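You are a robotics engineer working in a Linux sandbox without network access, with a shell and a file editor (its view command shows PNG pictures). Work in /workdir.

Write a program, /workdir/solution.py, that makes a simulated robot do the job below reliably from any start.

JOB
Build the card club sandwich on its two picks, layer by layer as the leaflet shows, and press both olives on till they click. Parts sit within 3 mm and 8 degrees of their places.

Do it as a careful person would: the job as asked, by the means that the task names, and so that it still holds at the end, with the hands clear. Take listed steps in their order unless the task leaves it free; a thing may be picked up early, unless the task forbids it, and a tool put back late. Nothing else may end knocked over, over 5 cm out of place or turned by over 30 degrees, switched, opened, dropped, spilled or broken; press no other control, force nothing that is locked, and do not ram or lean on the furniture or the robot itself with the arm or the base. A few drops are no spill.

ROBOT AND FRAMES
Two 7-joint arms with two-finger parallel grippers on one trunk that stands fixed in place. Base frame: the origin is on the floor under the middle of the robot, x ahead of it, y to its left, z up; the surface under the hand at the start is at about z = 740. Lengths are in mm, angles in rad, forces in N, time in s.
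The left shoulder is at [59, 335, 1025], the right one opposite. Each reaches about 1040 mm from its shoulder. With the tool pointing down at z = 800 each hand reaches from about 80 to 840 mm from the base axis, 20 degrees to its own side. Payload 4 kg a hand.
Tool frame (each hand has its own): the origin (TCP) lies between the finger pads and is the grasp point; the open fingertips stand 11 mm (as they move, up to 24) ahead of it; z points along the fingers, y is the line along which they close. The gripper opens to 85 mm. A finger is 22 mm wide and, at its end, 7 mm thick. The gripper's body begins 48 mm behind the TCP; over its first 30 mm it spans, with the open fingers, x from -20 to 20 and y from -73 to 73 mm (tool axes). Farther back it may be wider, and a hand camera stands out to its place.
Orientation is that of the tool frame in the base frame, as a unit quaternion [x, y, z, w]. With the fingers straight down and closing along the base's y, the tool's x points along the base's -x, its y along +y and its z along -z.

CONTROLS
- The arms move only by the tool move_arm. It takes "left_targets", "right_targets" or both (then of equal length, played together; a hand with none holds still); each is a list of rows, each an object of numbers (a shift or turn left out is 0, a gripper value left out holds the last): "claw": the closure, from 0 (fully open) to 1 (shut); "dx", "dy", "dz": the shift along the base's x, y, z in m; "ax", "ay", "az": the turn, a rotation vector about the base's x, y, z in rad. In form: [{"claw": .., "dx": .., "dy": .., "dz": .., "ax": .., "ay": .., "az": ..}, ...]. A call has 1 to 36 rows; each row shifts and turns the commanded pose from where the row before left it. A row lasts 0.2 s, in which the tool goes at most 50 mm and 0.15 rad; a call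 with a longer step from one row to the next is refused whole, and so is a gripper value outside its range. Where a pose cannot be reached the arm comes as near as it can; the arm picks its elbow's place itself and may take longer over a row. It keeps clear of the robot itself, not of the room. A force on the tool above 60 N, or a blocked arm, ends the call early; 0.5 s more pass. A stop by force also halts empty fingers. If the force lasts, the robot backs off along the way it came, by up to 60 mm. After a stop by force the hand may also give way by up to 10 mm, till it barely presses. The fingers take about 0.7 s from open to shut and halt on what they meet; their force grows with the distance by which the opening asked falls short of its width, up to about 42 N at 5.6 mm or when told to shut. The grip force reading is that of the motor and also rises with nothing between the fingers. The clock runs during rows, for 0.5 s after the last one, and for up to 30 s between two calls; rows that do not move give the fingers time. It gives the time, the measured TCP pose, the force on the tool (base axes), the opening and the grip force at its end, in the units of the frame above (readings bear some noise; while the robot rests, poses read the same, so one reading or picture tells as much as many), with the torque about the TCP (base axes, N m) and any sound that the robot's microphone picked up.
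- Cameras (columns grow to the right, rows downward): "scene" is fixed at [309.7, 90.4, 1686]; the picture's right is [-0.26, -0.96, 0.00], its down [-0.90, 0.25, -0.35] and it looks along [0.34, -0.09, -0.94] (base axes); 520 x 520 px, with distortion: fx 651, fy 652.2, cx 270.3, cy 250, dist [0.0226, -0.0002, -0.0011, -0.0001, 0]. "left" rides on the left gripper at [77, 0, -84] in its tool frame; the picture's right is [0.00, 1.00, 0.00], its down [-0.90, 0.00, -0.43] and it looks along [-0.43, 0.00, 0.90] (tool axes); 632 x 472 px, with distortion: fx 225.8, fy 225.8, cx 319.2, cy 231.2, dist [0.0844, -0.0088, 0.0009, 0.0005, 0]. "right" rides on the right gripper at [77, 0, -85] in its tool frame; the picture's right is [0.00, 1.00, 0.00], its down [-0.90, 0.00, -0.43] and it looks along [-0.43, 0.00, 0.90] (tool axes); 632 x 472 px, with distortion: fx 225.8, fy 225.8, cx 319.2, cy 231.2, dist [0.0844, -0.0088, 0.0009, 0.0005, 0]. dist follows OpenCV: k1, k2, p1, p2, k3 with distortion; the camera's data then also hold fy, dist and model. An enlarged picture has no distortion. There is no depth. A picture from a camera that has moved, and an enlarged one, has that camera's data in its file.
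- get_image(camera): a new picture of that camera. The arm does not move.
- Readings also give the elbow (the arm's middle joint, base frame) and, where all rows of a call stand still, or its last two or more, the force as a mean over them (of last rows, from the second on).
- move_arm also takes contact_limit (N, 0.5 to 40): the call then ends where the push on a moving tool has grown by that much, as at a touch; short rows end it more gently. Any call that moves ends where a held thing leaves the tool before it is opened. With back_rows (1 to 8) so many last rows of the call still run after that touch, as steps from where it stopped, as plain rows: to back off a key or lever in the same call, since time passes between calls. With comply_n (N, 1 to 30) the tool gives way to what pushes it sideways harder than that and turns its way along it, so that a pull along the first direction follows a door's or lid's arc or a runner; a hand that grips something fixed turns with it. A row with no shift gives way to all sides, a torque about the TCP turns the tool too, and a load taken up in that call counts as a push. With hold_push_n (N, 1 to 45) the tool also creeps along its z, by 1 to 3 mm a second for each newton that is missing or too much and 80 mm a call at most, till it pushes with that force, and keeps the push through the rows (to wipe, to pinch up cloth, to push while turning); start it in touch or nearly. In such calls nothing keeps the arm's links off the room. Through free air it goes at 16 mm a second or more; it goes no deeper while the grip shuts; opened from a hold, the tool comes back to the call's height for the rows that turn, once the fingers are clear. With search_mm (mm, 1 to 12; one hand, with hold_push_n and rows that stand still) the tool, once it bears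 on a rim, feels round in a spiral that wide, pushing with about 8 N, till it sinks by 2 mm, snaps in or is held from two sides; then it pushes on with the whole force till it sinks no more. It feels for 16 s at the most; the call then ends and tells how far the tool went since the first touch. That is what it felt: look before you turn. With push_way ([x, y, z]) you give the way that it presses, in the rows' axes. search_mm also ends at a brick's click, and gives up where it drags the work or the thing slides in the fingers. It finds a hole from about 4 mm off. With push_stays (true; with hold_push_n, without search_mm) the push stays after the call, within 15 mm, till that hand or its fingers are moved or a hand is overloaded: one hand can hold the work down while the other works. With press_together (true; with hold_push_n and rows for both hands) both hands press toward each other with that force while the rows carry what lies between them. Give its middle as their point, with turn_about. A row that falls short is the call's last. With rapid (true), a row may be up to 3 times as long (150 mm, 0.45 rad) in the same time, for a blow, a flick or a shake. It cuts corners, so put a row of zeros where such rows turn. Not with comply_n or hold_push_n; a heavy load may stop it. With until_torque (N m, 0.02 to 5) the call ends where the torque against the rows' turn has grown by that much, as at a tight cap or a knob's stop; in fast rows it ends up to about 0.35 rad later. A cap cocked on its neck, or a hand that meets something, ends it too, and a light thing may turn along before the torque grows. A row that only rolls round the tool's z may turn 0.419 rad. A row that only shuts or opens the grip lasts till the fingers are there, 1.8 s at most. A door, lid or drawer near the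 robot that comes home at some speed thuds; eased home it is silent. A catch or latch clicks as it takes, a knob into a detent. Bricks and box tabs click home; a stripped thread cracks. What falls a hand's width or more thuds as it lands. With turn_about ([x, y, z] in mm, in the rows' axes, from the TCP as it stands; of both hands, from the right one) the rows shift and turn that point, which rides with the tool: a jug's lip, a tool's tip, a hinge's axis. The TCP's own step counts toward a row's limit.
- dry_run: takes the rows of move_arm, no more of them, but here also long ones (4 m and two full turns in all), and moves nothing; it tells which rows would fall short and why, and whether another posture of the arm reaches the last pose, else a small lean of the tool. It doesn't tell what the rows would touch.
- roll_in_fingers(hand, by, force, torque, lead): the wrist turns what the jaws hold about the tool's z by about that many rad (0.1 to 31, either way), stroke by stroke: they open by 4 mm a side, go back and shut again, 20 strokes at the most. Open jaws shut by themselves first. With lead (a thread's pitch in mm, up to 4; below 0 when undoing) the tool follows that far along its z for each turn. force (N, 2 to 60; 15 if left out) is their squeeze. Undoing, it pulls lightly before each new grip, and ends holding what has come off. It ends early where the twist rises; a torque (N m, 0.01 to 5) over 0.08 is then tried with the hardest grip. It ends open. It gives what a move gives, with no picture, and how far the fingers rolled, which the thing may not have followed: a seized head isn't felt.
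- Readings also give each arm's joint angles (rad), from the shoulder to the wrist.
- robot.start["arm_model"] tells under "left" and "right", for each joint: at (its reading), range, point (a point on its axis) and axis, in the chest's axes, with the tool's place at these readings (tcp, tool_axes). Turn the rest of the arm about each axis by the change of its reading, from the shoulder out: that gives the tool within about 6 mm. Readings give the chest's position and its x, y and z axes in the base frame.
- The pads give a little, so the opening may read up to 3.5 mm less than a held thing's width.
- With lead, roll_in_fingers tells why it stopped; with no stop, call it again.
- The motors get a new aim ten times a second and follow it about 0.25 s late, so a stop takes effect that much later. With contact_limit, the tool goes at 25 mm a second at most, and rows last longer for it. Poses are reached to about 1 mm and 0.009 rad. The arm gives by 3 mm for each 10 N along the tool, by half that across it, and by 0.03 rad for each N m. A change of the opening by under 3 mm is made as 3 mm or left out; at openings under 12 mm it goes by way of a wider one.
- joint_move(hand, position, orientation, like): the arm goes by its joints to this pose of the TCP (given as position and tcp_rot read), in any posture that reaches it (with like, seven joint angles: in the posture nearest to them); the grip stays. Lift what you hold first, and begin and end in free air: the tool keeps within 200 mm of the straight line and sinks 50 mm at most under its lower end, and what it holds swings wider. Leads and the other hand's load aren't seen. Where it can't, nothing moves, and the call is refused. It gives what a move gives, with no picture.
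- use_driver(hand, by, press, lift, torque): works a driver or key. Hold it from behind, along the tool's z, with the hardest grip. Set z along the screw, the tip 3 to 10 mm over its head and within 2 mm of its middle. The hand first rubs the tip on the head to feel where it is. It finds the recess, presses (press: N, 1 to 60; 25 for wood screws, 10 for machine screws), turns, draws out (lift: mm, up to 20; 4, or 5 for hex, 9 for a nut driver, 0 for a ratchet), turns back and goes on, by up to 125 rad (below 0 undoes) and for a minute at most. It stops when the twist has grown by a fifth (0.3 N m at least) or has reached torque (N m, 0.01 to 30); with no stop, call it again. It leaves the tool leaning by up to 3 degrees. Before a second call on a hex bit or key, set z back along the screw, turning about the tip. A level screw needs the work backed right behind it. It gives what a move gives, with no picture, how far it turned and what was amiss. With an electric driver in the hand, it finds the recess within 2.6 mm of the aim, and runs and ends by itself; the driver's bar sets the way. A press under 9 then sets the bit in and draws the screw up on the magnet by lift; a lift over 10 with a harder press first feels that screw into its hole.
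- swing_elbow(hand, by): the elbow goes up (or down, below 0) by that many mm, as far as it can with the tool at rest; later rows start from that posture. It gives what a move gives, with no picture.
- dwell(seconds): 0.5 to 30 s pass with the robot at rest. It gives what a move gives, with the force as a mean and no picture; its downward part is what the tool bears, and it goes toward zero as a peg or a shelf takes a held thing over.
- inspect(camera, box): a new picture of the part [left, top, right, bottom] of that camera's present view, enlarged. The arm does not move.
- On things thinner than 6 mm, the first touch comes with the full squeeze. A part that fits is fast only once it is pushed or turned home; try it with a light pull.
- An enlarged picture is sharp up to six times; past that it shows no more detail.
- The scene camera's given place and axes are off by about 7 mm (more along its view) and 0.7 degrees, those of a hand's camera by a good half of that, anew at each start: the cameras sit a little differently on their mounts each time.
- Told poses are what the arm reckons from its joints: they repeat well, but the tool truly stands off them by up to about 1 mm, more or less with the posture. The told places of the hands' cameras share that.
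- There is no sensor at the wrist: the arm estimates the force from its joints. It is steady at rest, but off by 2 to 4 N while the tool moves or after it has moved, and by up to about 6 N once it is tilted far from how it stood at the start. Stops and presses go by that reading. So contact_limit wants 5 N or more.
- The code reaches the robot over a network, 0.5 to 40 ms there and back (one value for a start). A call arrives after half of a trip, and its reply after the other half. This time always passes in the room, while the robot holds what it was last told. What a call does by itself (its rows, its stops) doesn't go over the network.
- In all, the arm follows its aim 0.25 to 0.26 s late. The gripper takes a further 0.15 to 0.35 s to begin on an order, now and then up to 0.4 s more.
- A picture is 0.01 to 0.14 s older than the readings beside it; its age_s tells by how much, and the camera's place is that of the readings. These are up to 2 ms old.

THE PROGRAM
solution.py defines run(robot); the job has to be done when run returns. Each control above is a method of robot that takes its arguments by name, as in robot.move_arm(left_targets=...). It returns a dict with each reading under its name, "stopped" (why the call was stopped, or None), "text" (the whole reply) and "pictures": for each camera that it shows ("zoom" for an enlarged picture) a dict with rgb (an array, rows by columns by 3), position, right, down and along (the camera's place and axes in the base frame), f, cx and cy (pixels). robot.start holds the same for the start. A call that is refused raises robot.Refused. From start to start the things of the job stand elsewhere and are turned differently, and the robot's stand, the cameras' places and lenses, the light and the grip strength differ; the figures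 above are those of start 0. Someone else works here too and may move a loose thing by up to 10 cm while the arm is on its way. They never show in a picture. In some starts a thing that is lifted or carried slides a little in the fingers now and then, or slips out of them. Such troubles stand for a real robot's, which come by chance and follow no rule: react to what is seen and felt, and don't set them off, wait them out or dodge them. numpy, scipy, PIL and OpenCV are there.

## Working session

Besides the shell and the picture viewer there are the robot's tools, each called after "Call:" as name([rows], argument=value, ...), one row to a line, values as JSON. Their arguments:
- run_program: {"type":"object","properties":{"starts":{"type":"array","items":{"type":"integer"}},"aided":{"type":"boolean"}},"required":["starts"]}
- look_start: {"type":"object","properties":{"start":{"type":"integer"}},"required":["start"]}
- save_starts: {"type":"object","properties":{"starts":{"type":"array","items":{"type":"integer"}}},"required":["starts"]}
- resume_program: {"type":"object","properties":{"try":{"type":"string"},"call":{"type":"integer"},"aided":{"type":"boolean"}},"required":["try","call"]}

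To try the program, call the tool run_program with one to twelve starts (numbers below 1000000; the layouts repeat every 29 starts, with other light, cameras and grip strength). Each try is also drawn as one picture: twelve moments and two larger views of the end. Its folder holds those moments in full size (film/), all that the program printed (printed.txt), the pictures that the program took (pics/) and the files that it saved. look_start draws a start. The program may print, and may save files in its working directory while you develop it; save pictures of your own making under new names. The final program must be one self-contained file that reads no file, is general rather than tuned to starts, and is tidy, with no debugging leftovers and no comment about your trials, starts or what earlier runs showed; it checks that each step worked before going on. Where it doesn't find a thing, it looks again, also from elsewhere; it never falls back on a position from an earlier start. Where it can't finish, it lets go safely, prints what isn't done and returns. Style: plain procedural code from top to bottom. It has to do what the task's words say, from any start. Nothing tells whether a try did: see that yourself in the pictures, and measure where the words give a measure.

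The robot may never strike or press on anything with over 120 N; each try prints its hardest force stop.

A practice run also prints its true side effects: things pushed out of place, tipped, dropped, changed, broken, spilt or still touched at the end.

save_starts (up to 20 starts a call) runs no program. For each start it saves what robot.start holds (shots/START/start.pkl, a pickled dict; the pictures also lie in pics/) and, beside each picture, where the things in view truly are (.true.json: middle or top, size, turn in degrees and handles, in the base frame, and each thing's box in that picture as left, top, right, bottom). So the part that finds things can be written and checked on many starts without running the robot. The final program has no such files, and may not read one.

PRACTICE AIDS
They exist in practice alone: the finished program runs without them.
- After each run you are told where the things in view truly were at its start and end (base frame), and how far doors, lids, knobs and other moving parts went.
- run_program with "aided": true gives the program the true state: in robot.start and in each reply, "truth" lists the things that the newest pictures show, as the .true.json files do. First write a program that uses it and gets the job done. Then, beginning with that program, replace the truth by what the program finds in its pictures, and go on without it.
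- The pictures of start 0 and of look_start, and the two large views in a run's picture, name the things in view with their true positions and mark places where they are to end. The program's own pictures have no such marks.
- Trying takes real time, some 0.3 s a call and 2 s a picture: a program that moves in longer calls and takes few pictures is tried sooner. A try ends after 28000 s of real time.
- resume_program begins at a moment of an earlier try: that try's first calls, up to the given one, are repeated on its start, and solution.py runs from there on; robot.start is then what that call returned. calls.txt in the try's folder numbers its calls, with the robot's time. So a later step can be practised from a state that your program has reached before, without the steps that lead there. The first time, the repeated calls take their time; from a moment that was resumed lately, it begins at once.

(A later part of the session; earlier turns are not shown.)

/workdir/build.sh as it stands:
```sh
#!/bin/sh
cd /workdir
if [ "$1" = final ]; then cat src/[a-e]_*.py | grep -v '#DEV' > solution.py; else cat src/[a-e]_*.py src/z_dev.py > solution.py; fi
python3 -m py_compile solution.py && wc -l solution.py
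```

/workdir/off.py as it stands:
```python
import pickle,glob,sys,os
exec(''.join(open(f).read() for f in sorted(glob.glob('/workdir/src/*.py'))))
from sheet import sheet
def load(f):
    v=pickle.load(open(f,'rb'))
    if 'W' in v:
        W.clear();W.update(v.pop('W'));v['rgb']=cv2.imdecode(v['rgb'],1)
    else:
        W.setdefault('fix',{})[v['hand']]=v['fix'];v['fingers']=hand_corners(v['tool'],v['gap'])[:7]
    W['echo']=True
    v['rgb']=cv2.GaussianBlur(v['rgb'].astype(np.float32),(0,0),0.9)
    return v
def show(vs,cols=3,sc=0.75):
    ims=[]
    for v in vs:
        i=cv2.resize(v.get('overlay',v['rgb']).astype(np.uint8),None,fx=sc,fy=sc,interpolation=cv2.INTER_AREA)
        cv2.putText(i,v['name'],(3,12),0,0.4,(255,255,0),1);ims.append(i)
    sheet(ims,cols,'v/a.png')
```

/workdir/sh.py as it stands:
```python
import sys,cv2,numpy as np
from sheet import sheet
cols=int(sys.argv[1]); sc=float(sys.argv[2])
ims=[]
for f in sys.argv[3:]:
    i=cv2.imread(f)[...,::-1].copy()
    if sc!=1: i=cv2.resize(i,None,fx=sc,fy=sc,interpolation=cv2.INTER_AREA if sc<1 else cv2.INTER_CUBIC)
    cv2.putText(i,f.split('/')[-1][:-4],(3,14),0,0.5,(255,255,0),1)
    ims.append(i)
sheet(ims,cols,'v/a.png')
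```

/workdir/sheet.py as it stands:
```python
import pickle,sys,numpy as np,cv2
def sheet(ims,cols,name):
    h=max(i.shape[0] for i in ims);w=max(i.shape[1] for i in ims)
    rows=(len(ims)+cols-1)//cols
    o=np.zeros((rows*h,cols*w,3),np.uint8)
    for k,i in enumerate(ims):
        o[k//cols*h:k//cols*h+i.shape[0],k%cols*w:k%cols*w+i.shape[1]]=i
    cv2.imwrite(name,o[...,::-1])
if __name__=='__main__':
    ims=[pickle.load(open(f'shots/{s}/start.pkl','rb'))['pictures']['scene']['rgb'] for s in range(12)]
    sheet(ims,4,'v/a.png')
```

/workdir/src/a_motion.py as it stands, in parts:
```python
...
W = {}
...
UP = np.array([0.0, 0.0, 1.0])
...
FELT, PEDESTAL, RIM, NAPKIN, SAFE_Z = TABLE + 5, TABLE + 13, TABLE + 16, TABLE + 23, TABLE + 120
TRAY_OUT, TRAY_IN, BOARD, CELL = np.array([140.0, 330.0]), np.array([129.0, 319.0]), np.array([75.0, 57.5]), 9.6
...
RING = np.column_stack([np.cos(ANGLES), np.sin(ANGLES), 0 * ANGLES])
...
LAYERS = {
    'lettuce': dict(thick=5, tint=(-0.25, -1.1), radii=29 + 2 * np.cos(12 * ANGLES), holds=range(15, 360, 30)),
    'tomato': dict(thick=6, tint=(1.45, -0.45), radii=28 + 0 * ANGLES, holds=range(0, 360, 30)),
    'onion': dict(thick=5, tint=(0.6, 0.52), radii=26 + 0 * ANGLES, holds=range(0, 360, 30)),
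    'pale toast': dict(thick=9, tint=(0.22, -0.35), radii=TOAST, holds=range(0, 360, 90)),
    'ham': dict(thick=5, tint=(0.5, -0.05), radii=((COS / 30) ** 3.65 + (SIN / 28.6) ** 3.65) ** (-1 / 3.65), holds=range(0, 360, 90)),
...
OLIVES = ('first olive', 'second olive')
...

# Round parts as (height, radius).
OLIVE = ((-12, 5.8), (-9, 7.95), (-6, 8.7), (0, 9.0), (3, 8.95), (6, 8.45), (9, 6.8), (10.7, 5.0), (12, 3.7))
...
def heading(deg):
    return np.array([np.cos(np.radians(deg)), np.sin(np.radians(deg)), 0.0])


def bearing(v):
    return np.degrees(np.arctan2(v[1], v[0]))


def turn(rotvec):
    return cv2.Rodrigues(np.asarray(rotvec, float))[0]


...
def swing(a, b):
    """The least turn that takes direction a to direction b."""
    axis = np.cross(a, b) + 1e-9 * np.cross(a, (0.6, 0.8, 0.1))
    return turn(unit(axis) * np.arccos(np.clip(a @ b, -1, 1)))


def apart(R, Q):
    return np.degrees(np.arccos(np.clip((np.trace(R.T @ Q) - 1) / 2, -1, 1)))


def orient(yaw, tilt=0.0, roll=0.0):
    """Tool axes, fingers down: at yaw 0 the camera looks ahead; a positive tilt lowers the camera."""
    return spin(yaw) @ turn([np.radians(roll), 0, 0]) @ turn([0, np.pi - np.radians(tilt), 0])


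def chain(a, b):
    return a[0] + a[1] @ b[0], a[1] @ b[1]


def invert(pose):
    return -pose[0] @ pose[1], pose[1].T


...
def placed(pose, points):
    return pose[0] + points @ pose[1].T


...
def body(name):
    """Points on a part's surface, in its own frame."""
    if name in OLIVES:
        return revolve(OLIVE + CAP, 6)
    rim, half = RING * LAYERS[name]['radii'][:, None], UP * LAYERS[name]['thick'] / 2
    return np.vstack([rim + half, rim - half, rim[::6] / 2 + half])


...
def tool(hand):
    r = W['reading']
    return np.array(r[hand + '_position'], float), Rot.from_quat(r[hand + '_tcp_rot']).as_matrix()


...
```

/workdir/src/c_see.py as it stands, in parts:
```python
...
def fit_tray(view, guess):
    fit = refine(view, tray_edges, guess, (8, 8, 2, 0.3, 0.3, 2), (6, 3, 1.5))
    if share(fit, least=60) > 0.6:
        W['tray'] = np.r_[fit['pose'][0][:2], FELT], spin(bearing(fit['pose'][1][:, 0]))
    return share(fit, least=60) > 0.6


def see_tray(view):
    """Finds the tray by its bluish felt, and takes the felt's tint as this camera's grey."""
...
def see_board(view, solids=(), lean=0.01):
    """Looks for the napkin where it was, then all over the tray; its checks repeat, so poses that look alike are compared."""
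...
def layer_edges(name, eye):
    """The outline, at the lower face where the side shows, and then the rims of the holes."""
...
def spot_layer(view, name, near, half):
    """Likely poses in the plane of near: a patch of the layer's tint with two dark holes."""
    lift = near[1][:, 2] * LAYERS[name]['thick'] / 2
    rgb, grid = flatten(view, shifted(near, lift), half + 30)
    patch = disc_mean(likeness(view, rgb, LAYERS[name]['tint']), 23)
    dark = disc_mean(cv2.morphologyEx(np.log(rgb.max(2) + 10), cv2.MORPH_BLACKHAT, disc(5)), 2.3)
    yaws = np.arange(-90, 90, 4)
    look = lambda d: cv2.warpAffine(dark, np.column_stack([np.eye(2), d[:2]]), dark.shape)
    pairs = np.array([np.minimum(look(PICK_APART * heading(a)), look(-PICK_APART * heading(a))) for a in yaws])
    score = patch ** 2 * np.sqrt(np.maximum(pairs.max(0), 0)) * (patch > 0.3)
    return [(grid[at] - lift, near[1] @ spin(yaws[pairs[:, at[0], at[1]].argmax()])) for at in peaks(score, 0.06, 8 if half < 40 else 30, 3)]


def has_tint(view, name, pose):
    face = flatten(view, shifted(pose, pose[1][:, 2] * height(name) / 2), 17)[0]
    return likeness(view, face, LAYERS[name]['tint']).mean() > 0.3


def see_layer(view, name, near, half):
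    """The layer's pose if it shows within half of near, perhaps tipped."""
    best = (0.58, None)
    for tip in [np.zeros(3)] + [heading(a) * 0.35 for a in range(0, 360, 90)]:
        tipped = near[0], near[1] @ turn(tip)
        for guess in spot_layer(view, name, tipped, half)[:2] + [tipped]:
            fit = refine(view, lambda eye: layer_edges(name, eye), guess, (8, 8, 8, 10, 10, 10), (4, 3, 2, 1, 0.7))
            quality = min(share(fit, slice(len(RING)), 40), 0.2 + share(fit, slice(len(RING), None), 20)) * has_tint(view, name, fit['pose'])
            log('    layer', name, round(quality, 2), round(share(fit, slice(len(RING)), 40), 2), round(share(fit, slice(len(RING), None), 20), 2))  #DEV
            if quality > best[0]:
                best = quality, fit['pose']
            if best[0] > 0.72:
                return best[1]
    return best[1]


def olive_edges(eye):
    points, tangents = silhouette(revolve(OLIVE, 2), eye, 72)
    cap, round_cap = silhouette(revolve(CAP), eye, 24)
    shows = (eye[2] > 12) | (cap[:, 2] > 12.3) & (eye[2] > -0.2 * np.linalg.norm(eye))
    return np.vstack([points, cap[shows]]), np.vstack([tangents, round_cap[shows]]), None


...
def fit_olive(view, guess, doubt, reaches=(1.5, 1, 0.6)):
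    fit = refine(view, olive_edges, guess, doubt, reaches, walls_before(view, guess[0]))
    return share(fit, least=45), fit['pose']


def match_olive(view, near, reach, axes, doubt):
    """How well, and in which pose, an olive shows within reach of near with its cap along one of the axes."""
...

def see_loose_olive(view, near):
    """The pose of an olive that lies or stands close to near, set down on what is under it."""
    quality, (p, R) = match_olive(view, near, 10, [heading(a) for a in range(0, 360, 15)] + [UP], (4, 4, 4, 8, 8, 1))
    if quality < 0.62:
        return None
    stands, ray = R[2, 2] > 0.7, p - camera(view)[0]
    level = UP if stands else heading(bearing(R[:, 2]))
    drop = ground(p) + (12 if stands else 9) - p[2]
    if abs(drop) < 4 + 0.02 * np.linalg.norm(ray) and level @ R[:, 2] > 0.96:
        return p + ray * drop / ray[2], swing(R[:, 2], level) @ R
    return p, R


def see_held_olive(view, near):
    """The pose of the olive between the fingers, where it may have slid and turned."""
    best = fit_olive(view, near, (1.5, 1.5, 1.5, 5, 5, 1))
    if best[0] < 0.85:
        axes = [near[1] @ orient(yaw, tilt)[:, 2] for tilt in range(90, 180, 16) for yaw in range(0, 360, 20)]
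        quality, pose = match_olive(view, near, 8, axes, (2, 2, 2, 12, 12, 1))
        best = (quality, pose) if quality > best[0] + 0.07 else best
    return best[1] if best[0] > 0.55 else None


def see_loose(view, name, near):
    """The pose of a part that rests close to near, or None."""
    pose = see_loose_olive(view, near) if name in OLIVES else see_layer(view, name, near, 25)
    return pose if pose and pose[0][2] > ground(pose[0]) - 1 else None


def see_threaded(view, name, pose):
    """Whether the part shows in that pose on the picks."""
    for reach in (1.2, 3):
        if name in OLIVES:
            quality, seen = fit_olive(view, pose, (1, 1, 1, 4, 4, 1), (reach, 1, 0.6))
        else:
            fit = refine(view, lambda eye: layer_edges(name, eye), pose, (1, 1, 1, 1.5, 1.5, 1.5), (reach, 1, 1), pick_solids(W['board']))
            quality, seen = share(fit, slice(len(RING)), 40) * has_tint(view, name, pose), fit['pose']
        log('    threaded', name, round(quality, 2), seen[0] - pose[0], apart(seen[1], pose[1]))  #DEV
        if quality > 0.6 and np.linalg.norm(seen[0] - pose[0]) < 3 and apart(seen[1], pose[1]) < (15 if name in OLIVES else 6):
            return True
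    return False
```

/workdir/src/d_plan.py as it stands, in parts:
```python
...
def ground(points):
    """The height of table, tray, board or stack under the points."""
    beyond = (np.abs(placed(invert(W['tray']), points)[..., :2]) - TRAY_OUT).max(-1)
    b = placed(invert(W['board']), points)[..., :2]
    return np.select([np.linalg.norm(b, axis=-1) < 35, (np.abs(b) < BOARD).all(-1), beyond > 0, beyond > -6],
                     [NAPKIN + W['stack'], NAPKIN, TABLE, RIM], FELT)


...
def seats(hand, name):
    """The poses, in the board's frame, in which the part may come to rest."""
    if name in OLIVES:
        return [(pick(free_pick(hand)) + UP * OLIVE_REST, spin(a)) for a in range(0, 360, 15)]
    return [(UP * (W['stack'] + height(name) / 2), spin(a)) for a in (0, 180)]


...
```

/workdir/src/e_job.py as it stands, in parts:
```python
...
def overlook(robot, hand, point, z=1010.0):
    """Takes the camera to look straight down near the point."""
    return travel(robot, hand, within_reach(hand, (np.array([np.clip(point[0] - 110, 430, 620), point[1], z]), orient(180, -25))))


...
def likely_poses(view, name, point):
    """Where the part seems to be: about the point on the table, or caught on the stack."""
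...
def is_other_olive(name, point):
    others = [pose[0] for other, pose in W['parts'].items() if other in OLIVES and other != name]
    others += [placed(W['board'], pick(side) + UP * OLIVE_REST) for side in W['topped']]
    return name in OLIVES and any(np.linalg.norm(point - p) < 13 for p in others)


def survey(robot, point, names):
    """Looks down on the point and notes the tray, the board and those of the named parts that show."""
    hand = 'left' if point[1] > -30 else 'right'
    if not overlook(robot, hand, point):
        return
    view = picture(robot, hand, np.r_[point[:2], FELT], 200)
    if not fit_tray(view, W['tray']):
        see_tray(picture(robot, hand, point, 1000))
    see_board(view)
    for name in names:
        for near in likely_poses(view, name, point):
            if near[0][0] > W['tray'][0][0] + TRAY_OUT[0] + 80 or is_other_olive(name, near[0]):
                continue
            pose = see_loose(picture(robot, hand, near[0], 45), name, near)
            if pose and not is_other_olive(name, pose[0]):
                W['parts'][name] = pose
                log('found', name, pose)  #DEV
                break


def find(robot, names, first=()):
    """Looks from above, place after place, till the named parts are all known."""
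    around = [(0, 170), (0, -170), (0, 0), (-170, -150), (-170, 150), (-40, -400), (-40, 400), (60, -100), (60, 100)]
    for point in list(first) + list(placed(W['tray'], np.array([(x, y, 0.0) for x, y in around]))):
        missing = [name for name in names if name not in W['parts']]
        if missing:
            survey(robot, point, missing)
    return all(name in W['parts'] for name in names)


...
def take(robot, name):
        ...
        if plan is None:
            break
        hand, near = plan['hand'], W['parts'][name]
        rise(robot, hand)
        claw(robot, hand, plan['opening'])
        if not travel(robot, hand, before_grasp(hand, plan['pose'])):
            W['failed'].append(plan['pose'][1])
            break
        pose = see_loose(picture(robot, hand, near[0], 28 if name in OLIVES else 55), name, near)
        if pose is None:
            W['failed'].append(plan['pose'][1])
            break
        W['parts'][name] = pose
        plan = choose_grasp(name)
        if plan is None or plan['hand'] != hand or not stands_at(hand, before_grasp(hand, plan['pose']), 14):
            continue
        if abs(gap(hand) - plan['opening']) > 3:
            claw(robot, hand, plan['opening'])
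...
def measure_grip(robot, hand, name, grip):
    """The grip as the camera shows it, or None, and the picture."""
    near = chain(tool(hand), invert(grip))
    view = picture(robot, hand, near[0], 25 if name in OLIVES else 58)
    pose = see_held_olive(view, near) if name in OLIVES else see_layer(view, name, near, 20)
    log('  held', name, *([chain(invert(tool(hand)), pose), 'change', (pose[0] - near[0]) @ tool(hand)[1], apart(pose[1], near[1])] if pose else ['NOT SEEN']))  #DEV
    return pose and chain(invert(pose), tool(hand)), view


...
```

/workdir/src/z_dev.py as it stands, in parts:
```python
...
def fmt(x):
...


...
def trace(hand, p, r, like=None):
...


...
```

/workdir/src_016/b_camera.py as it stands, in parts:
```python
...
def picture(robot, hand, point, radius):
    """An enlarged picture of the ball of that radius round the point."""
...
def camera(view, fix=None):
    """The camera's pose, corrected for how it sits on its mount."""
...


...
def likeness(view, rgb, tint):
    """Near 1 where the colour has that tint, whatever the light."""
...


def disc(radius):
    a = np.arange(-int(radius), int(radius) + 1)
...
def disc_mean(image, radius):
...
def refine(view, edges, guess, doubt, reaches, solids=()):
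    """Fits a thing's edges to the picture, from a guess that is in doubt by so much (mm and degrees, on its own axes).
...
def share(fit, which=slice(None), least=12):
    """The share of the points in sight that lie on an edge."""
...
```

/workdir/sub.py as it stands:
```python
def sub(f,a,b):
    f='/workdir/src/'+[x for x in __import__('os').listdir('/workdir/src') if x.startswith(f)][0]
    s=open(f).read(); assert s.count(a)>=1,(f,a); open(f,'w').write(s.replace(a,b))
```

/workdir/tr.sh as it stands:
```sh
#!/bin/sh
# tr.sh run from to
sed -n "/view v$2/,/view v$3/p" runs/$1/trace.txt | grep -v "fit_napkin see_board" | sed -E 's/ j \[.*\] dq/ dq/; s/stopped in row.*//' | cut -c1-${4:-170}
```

```bash
cd /workdir && ./tr.sh 020_start22 048 068 190 | grep -v "fit_tray\|fit_napkin\|  fit see_layer\|    layer " ; cd runs/020_start22 && python3 ../../sh.py 3 0.6 v051*.jpg v052*.jpg v055*.jpg v063*.jpg v064*.jpg v082*.jpg; cd /workdir; ls v/a.png runs/020_start22/v/ 2>&1
```

```text
  view v048_thread
  t=209.6 move r [648.1, -65.6, 857.1] err [-0.9, 0.2, 0.4] F [-0.9, -0.6, 2.2] gap 51.2 17.8   
SABOTAGE onion near 1.0
  t=210.7 claw r [647.2, -65.4, 857.7] err [0.0, 0.0, 0.0] F [-0.8, -0.6, 2.1] gap 56.0 0.0   
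  t=211.9 claw r [647.2, -65.4, 857.7] err [0.0, 0.0, 0.0] F [-0.9, -0.6, 2.1] gap 45.9 0.1   
LOST onion
  t=213.0 move r [647.2, -65.4, 881.8] err [0.7, 0.4, 0.1] F [-0.2, -1.3, 0.7] gap 45.9 0.1   
== onion 1
  t=215.5 cross r [537.2, -65.4, 1010.0] err [-0.6, 0.2, 0.5] F [1.2, -0.3, -0.6] gap 45.9 0.1 dq 0.03  
  view v049_survey
  view v050_survey
  view v051_survey
found onion [640.5, -66.8, 818.9] yaw -93.5 z [0.01, 0.39, 0.92]
  grasp onion 19.64 right [640.7, -61.6, 831.1] yaw -61.3 z [-0.01, -0.39, -0.92] 52.0
  t=219.0 claw r [537.0, -65.3, 1010.3] err [0.0, 0.0, 0.0] F [1.4, -0.3, -0.4] gap 65.2 0.0   
  t=222.7 cross r [634.9, -53.3, 887.2] err [0.1, 0.3, -0.7] F [0.1, -1.2, 2.8] gap 65.2 0.0 dq 0.06  
  t=224.5 move r [639.0, -50.4, 860.6] err [-0.5, -0.4, 0.4] F [-1.9, -0.7, 3.1] gap 65.2 0.1   
  view v052_take
== onion 2
  t=226.3 move r [635.1, -53.2, 887.2] err [0.8, 0.1, 0.4] F [0.2, -1.5, 1.9] gap 65.2 0.0   
  t=230.1 cross r [530.5, -66.8, 1010.0] err [-0.7, -0.1, 0.2] F [0.6, 0.5, 1.0] gap 65.2 0.1 dq 0.01  
  view v053_survey
  view v054_survey
  view v055_survey
found onion [639.4, -67.1, 822.1] yaw -94.6 z [-0.06, 0.43, 0.9]
  grasp onion 16.25 right [638.5, -61.4, 834.1] yaw -30.4 z [0.06, -0.43, -0.9] 52.0
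  t=233.1 claw r [530.0, -66.8, 1010.0] err [0.0, 0.0, 0.0] F [0.6, 0.4, 1.1] gap 65.2 0.0   
  t=236.6 cross r [636.4, -47.7, 891.6] err [-0.2, -0.2, -0.5] F [-0.5, -1.3, 0.9] gap 65.2 0.0 dq 0.05  
  t=238.4 move r [636.4, -47.7, 862.9] err [0.3, 0.1, -0.2] F [0.2, -1.0, 2.5] gap 65.2 0.0   
  view v056_take
== onion 3
  t=240.2 move r [636.7, -47.6, 891.7] err [0.4, 0.3, 0.7] F [0.6, -2.5, -0.1] gap 65.2 0.1   
  t=243.8 cross r [529.4, -67.1, 1010.0] err [-0.3, 0.1, -0.4] F [1.5, -2.5, 0.4] gap 65.2 0.0 dq 0.01  
  view v057_survey
  view v058_survey
  view v059_survey
found onion [639.8, -66.0, 818.3] yaw -83.3 z [0.07, -0.36, 0.93]
  grasp onion 13.74 right [640.7, -70.8, 830.6] yaw -51.3 z [-0.07, 0.36, -0.93] 52.0
  t=246.8 claw r [529.2, -67.0, 1009.8] err [0.0, 0.0, 0.0] F [1.6, -2.6, 0.2] gap 65.2 0.1   
  t=249.7 cross r [642.9, -82.5, 886.3] err [-0.3, 0.2, 0.2] F [-2.2, -1.8, 0.8] gap 65.2 0.1 dq 0.02  
  t=251.4 move r [642.9, -82.5, 860.3] err [0.0, -0.4, -0.7] F [-0.8, -2.8, 1.2] gap 65.2 0.1   
  view v060_take
== onion 4
  t=253.2 move r [642.9, -82.9, 886.3] err [-0.3, 0.5, 0.4] F [0.3, -2.3, 0.5] gap 65.2 0.1   
  t=256.2 cross r [529.8, -66.0, 1010.0] err [-0.5, -0.4, 0.2] F [0.1, -0.9, 0.2] gap 65.2 0.1 dq 0.01  
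  view v061_survey
  view v062_survey
  view v063_survey
found onion [642.5, -66.5, 803.4] yaw -92.3 z [0.04, -0.1, 0.99]
  grasp onion 13.76 right [643.0, -67.9, 816.6] yaw -32.0 z [-0.04, 0.1, -0.99] 52.0
  t=259.0 claw r [529.5, -66.3, 1010.0] err [0.0, 0.0, 0.0] F [0.1, -0.9, 0.1] gap 65.2 0.1   
  t=261.6 cross r [644.2, -71.2, 880.9] err [-0.3, 0.1, -0.2] F [-2.0, -1.5, 2.0] gap 65.2 0.2 dq 0.03  
  t=263.6 move r [644.2, -71.2, 848.4] err [0.2, -0.7, -0.6] F [-1.2, -0.8, 2.9] gap 65.2 0.0   
  view v064_take
  grasp onion 5.49 right [654.6, -71.7, 808.1] yaw -21.1 z [0.02, 0.05, -1.0] 52.0
  t=266.0 move r [654.3, -72.7, 826.1] err [0.3, 0.1, 0.9] F [-0.3, -0.4, 0.1] gap 65.2 0.1   
  t=267.6 move r [654.6, -71.7, 808.1] err [-0.5, 0.1, -0.2] F [-1.2, -1.0, 1.3] gap 65.2 0.0   
  t=268.7 claw r [654.2, -71.6, 808.1] err [0.0, 0.0, 0.0] F [-1.3, -1.1, 1.7] gap 45.9 0.1   
  t=269.8 claw r [654.1, -71.6, 808.1] err [0.0, 0.0, 0.0] F [-1.2, -0.9, 1.3] gap 65.2 0.1   
  t=270.9 move r [654.1, -73.4, 840.1] err [0.7, -0.1, 0.4] F [-0.6, -0.7, -0.8] gap 65.2 0.1   
== onion 5
  t=272.0 move r [654.8, -73.5, 879.6] err [-0.3, 0.3, -0.9] F [-0.6, -1.4, 1.9] gap 65.2 0.1   
  t=274.5 cross r [544.8, -71.1, 1010.0] err [-0.6, -0.1, 0.8] F [0.5, 0.0, 1.1] gap 65.2 0.1 dq 0.02  
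  view v065_survey
  view v066_survey
  view v067_survey
found onion [642.7, -66.9, 804.3] yaw 81.2 z [-0.43, -0.02, 0.9]
  grasp onion 14.06 right [637.0, -67.1, 816.3] yaw -11.2 z [0.43, 0.02, -0.9] 52.0
  t=277.5 claw r [544.5, -71.0, 1010.5] err [0.0, 0.0, 0.0] F [0.6, 0.1, 1.1] gap 65.2 0.0   
  t=279.2 cross r [623.3, -67.6, 883.9] err [-0.4, -0.3, -0.4] F [-0.1, -1.4, 2.5] gap 65.2 0.0 dq 0.02  
  t=281.5 move r [623.3, -67.6, 845.2] err [0.2, 0.0, 0.1] F [0.7, -0.8, 3.8] gap 65.2 0.1   
  view v068_take
ls: cannot access 'runs/020_start22/v/': No such file or directory
v/a.png
```

View /workdir/v/a.png

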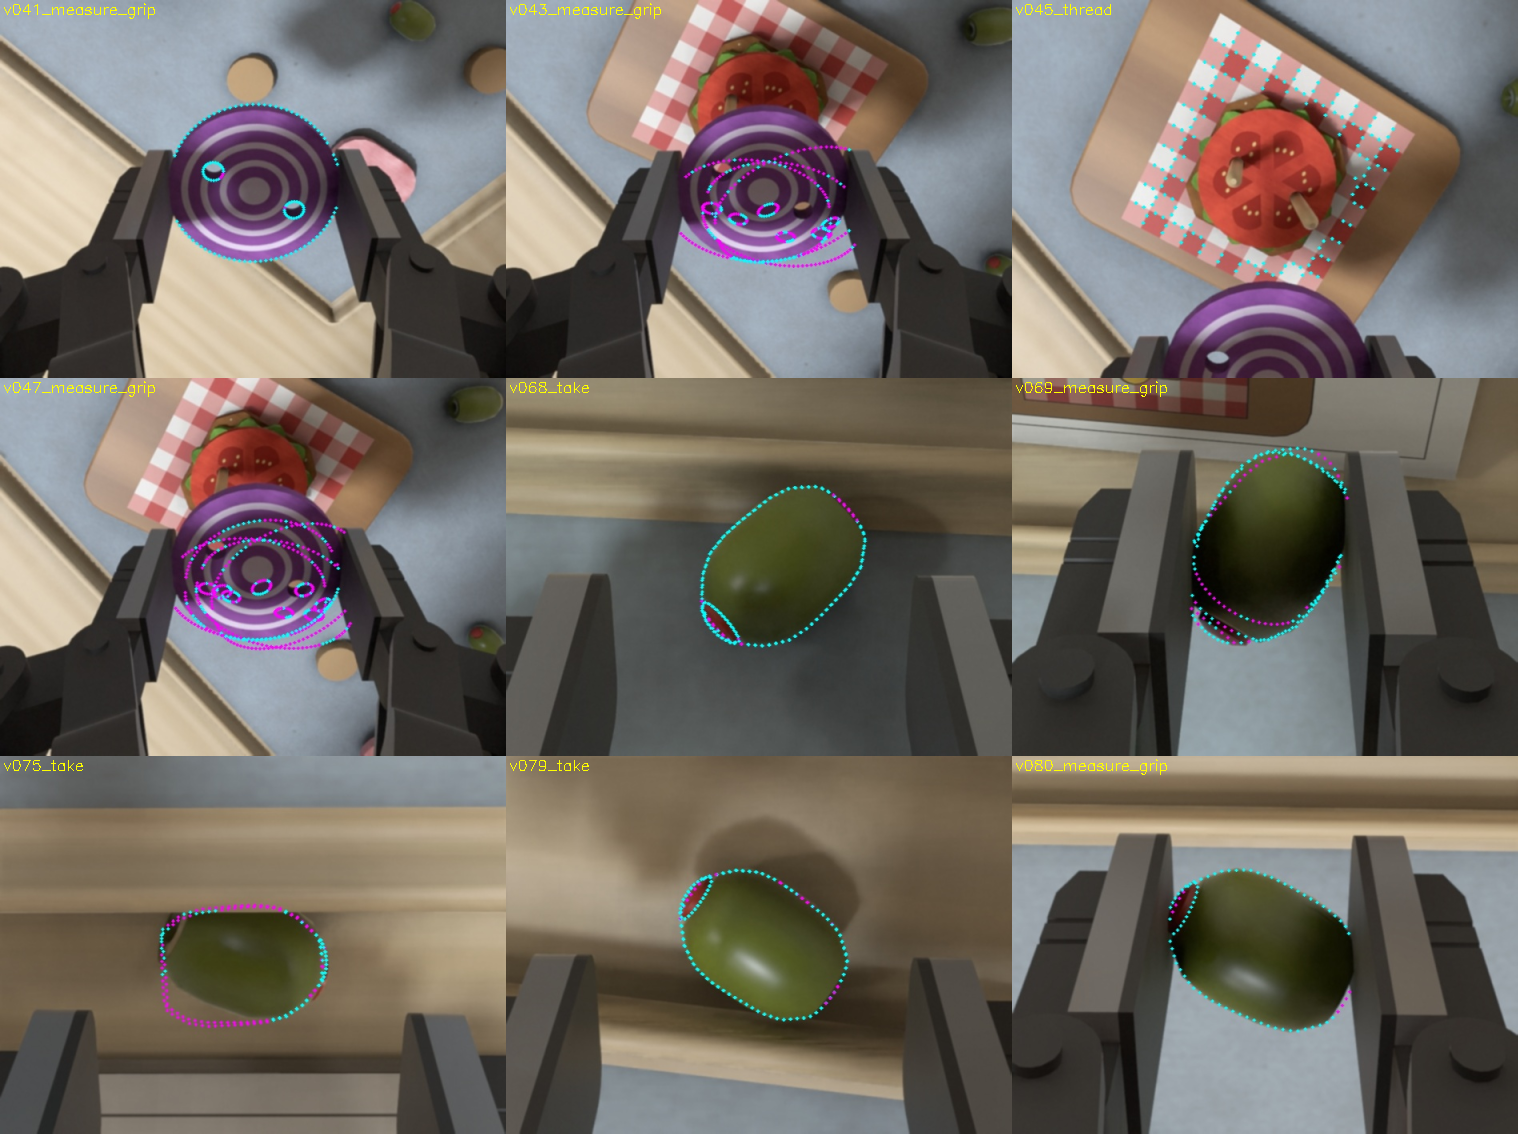

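```bash
cd /workdir && d=runs/020_start22; python3 sh.py 3 0.6 $d/v051*.jpg $d/v052*.jpg $d/v063*.jpg $d/v064*.jpg runs/020_start25/v059*.jpg runs/020_start25/v143*.jpg
```

```text
(no output)
```

View /workdir/v/a.png

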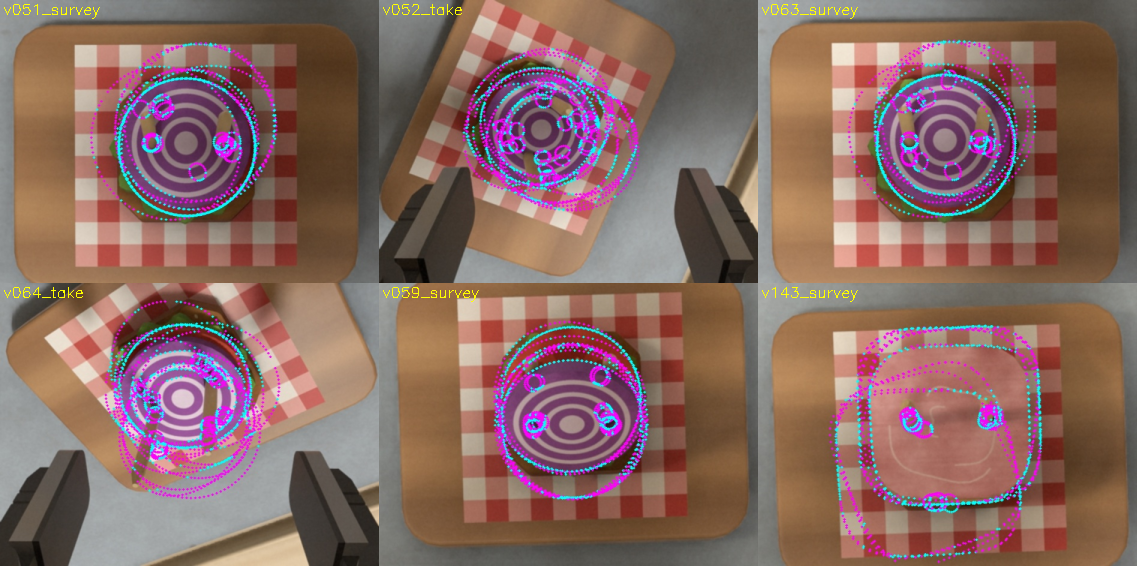

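```bash
cd /workdir && cat > t8.py <<'EOF'
exec(open('off.py').read())
ims=[]
for d in sorted(glob.glob('runs/%s_start*'%sys.argv[1])):
    L=open(d+'/trace.txt').read().split('\n'); last={}
    for l in L:
        if l.startswith('=='): name=l[3:].rsplit(' ',1)[0]
        if l.startswith('  view') and l.split()[1][5:] in('slide_on',): last[name]=l.split()[1]
    for n in LAYERS:
        if n in last: ims.append(cv2.resize(load(d+'/'+last[n]+'.pkl')['rgb'].astype(np.uint8),(170,127),interpolation=cv2.INTER_AREA))
        else: ims.append(np.zeros((127,170,3),np.uint8))
sheet(ims,7,'v/a.png')
EOF
python3 t8.py 020
```

```text
(no output)
```

View /workdir/v/a.png

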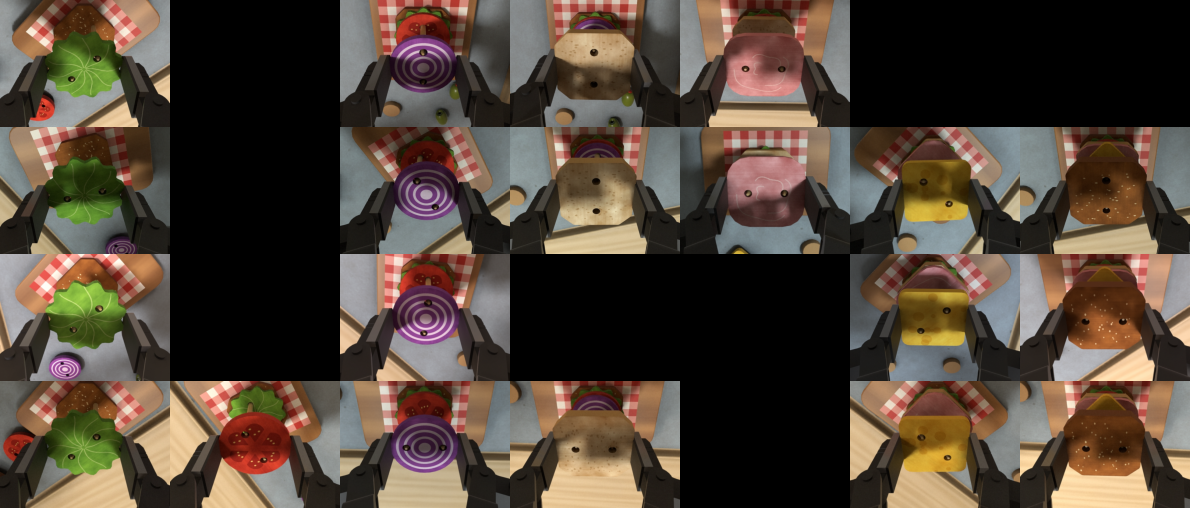

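```bash
cd /workdir && cat > ed.py <<'EOF'
from sub import sub
s=open('src/c_see.py').read()
a=s.index("def see_layer("); b=s.index("def olive_edges")
s=s[:a]+'''def see_layer(view, name, near, half):
    """How well, and in which pose, the layer shows within half of near, perhaps tipped."""
    best = (0.0, near)
    for tip in [np.zeros(3)] + [heading(a) * angle for angle, step in ((0.35, 90), (0.85, 45)) for a in range(0, 360, step)]:
        tipped = near[0], near[1] @ turn(tip)
        for guess in spot_layer(view, name, tipped, half)[:2] + [tipped]:
            fit = refine(view, lambda eye: layer_edges(name, eye), guess, (8, 8, 8, 10, 10, 10), (4, 3, 2, 1, 0.7))
            quality = min(share(fit, slice(len(RING)), 40), 0.2 + share(fit, slice(len(RING), None), 20)) * has_tint(view, name, fit['pose'])
            log('    layer', name, round(quality, 2), round(share(fit, slice(len(RING)), 40), 2), round(share(fit, slice(len(RING), None), 20), 2))  #DEV
            best = (quality, fit['pose']) if quality > best[0] else best
            if best[0] > SURE:
                return best
    return best


'''+s[b:]
a=s.index("def see_loose_olive("); b=s.index("def see_threaded")
s=s[:a]+'''def see_held_olive(view, near):
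    """How well, and in which pose, the olive shows between the fingers, where it may have slid and turned."""
    best = fit_olive(view, near, (1.5, 1.5, 1.5, 5, 5, 1))
    if best[0] < SURE:
        axes = [near[1] @ orient(yaw, tilt)[:, 2] for tilt in range(90, 180, 16) for yaw in range(0, 360, 20)]
        other = match_olive(view, near, 8, axes, (2, 2, 2, 12, 12, 1))
        best = other if other[0] > best[0] + 0.07 else best
    return best


def see_loose(view, name, near):
    """How well, and in which pose, a part shows close to near; one that seems to lie flat is set on what is under it."""
    if name in OLIVES:
        quality, (p, R) = match_olive(view, near, 10, [heading(a) for a in range(0, 360, 15)] + [UP], (4, 4, 4, 8, 8, 1))
        level = UP if R[2, 2] > 0.7 else heading(bearing(R[:, 2]))
    else:
        (quality, (p, R)), level = see_layer(view, name, near, 25), UP
    flat, ray = swing(R[:, 2], level) @ R, p - camera(view)[0]
    drop = ground(p) - placed((p, flat), body(name))[:, 2].min()
    if abs(drop) < (4 if name in OLIVES else 1) + 0.02 * np.linalg.norm(ray) and apart(flat, R) < (16 if name in OLIVES else 3):
        p, R = p + ray * drop / ray[2], flat
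    return quality * (p[2] > ground(p) - 1), (p, R)


'''+s[b:]
open('src/c_see.py','w').write(s)
sub('c_', "patch = disc_mean(likeness(view, rgb, LAYERS[name]['tint']), 23)", "patch = disc_mean(cv2.morphologyEx(likeness(view, rgb, LAYERS[name]['tint']), cv2.MORPH_CLOSE, disc(2)), 23)")
sub('a_', '''# Round parts as''', '''# The share of an outline that has to show for a thing to count as seen, and for the search to end.
SEEN, SURE = 0.6, 0.85

# Round parts as''')
s=open('src/e_job.py').read()
a=s.index("def survey("); b=s.index("def find(")
s=s[:a]+'''def locate(robot, hand, view, name, point):
    """The part's pose from closer looks at the places where it seems to be, or None."""
    if name in LAYERS and W['failed']:
        home = chain(W['board'], seats(hand, name)[0])
        if see_threaded(picture(robot, hand, home[0], 50), name, home):
            return home
    best = (SEEN, None)
    for near in likely_poses(view, name, point):
        if best[0] < SURE and near[0][0] < W['tray'][0][0] + TRAY_OUT[0] + 80 and not is_other_olive(name, near[0]):
            quality, pose = see_loose(picture(robot, hand, near[0], 45), name, near)
            best = (quality, pose) if quality > best[0] and not is_other_olive(name, pose[0]) else best
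    return best[1]


def survey(robot, point, names):
    """Looks down on the point and notes the tray, the board and those of the named parts that show."""
    hand = 'left' if point[1] > -30 else 'right'
    if not overlook(robot, hand, point):
        return
    view = picture(robot, hand, np.r_[point[:2], FELT], 200)
    if not fit_tray(view, W['tray']):
        see_tray(picture(robot, hand, point, 1000))
    see_board(view)
    for name in names:
        pose = locate(robot, hand, view, name, point)
        if pose:
            W['parts'][name] = pose
            log('found', name, pose)  #DEV


'''+s[b:]
open('src/e_job.py','w').write(s)
sub('e_', '''        pose = see_loose(picture(robot, hand, near[0], 28 if name in OLIVES else 55), name, near)
        if pose is None:''', '''        quality, pose = see_loose(picture(robot, hand, near[0], 28 if name in OLIVES else 55), name, near)
        if quality < SEEN:''')
sub('e_', '''    pose = see_held_olive(view, near) if name in OLIVES else see_layer(view, name, near, 20)
''', '''    quality, pose = see_held_olive(view, near) if name in OLIVES else see_layer(view, name, near, 20)
''')
sub('e_', "if pose else ['NOT SEEN']", "if quality > SEEN else ['NOT SEEN']")
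sub('e_', "return pose and chain(invert(pose), tool(hand)), view", "return chain(invert(pose), tool(hand)) if quality > SEEN else None, view")
sub('c_', "if quality > 0.6 and np.linalg.norm(seen", "if quality > SEEN and np.linalg.norm(seen")
EOF
python3 ed.py && ./build.sh && cat > t9.py <<'EOF'
exec(open('off.py').read())
import time
log=lambda *a:None
vs=[]
for d,a,b,name in (('020_start25','v057','v059','onion'),('020_start22','v049','v051','onion'),('020_start23','v071','v073','ham'),('020_start25','v139','v143','ham'),('020_start25','v205','v210','seeded toast'),('020_start22','v119','v120','cheese')):
    v=load(glob.glob('runs/%s/%s*.pkl'%(d,a))[0]); 
    pt=W['last seen']; c=likely_poses(v,name,pt)
    v2=load(glob.glob('runs/%s/%s*.pkl'%(d,b))[0])
    print(d,name,len(c),'home',see_threaded(v2,name,chain(W['board'],seats(None,name)[0])))
    for near in c:
        t=time.time();q,p=see_loose(v2,name,near); print('  ',fmt(near),'->',round(q,2),fmt(p),round(time.time()-t,1))
        if q>SURE:break
EOF
python3 t9.py
```

```text
1323 solution.py
020_start25 onion 6 home False
   [582.5, -0.1, 753.0] yaw -86.0 z [0.0, 0.0, 1.0] -> 0.0 [580.4, 2.5, 779.1] yaw -53.6 z [0.46, 0.13, 0.88] 1.3
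   [597.5, 25.9, 753.0] yaw 18.0 z [0.0, 0.0, 1.0] -> 0.0 [581.6, 0.3, 752.6] yaw 100.7 z [0.55, 0.05, 0.83] 1.3
   [561.9, -2.2, 834.1] yaw -86.0 z [0.0, 0.0, 1.0] -> 0.62 [568.7, -2.2, 823.8] yaw -79.9 z [-0.82, -0.09, 0.57] 1.4
   [566.9, -1.2, 816.1] yaw -86.0 z [0.0, 0.0, 1.0] -> 1.0 [570.2, -1.2, 808.1] yaw -87.3 z [-0.86, -0.04, 0.51] 0.6
020_start22 onion 6 home True
   [652.2, -65.4, 753.0] yaw -90.0 z [0.0, 0.0, 1.0] -> 0.0 [648.9, -65.6, 769.2] yaw -91.8 z [0.29, -0.07, 0.95] 1.3
   [681.2, -57.4, 753.0] yaw -70.0 z [0.0, 0.0, 1.0] -> 0.0 [655.2, -68.0, 762.7] yaw -115.0 z [0.26, 0.22, 0.94] 1.3
   [636.1, -66.2, 834.1] yaw -86.0 z [0.0, 0.0, 1.0] -> 0.64 [642.6, -66.2, 801.5] yaw -103.3 z [-0.39, 0.34, 0.85] 1.4
   [640.1, -67.2, 816.1] yaw -86.0 z [0.0, 0.0, 1.0] -> 0.66 [642.8, -66.5, 801.0] yaw -81.1 z [-0.49, 0.27, 0.83] 1.3
   [644.1, -67.2, 798.1] yaw -90.0 z [0.0, 0.0, 1.0] -> 0.64 [642.7, -65.3, 785.1] yaw -114.4 z [-0.63, 0.13, 0.77] 1.3
   [646.1, -68.2, 786.1] yaw -90.0 z [0.0, 0.0, 1.0] -> 0.62 [644.0, -64.9, 792.0] yaw -93.2 z [0.09, -0.35, 0.93] 1.3
020_start23 ham 13 home False
   [657.2, -96.6, 753.0] yaw -54.0 z [0.0, 0.0, 1.0] -> 0.87 [628.1, -107.6, 820.2] yaw -15.1 z [0.21, 0.8, 0.56] 1.1
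020_start25 ham 15 home True
   [596.6, -0.6, 753.0] yaw -90.0 z [0.0, 0.0, 1.0] -> 0.0 [596.0, 5.9, 765.3] yaw -73.3 z [-0.35, -0.6, 0.72] 1.4
   [607.6, 27.4, 753.0] yaw 42.0 z [0.0, 0.0, 1.0] -> 0.0 [586.2, -3.8, 790.3] yaw 94.8 z [0.01, 0.47, 0.88] 1.4
   [570.6, 25.4, 753.0] yaw 46.0 z [0.0, 0.0, 1.0] -> 0.0 [595.8, 5.9, 765.9] yaw 106.7 z [-0.34, -0.6, 0.72] 1.3
   [578.1, -2.1, 834.0] yaw -86.0 z [0.0, 0.0, 1.0] -> 0.6 [579.3, -0.9, 836.1] yaw -83.4 z [-0.12, -0.4, 0.91] 1.3
   [550.1, 8.9, 834.0] yaw 78.0 z [0.0, 0.0, 1.0] -> 0.93 [586.0, -1.3, 799.5] yaw 92.4 z [0.0, 0.0, 1.0] 0.2
020_start25 seeded toast 12 home False
   [589.9, 3.4, 753.0] yaw -90.0 z [0.0, 0.0, 1.0] -> 0.0 [587.5, 12.4, 756.2] yaw -82.0 z [0.02, -0.61, 0.79] 1.3
   [606.9, -22.6, 753.0] yaw -30.0 z [0.0, 0.0, 1.0] -> 0.0 [582.8, 4.6, 771.1] yaw -87.9 z [0.46, 0.02, 0.89] 1.3
   [575.9, -23.6, 753.0] yaw 22.0 z [0.0, 0.0, 1.0] -> 0.0 [591.1, -14.2, 731.5] yaw 84.4 z [0.25, 0.7, 0.67] 1.4
   [570.7, 1.2, 836.1] yaw -90.0 z [0.0, 0.0, 1.0] -> 1.0 [575.6, 1.1, 830.1] yaw -87.8 z [-0.65, -0.03, 0.76] 0.7
020_start22 cheese 2 home False
   [675.2, 42.4, 753.0] yaw -86.0 z [0.0, 0.0, 1.0] -> 0.96 [676.5, 41.7, 747.5] yaw -85.8 z [0.0, 0.0, 1.0] 0.0
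```

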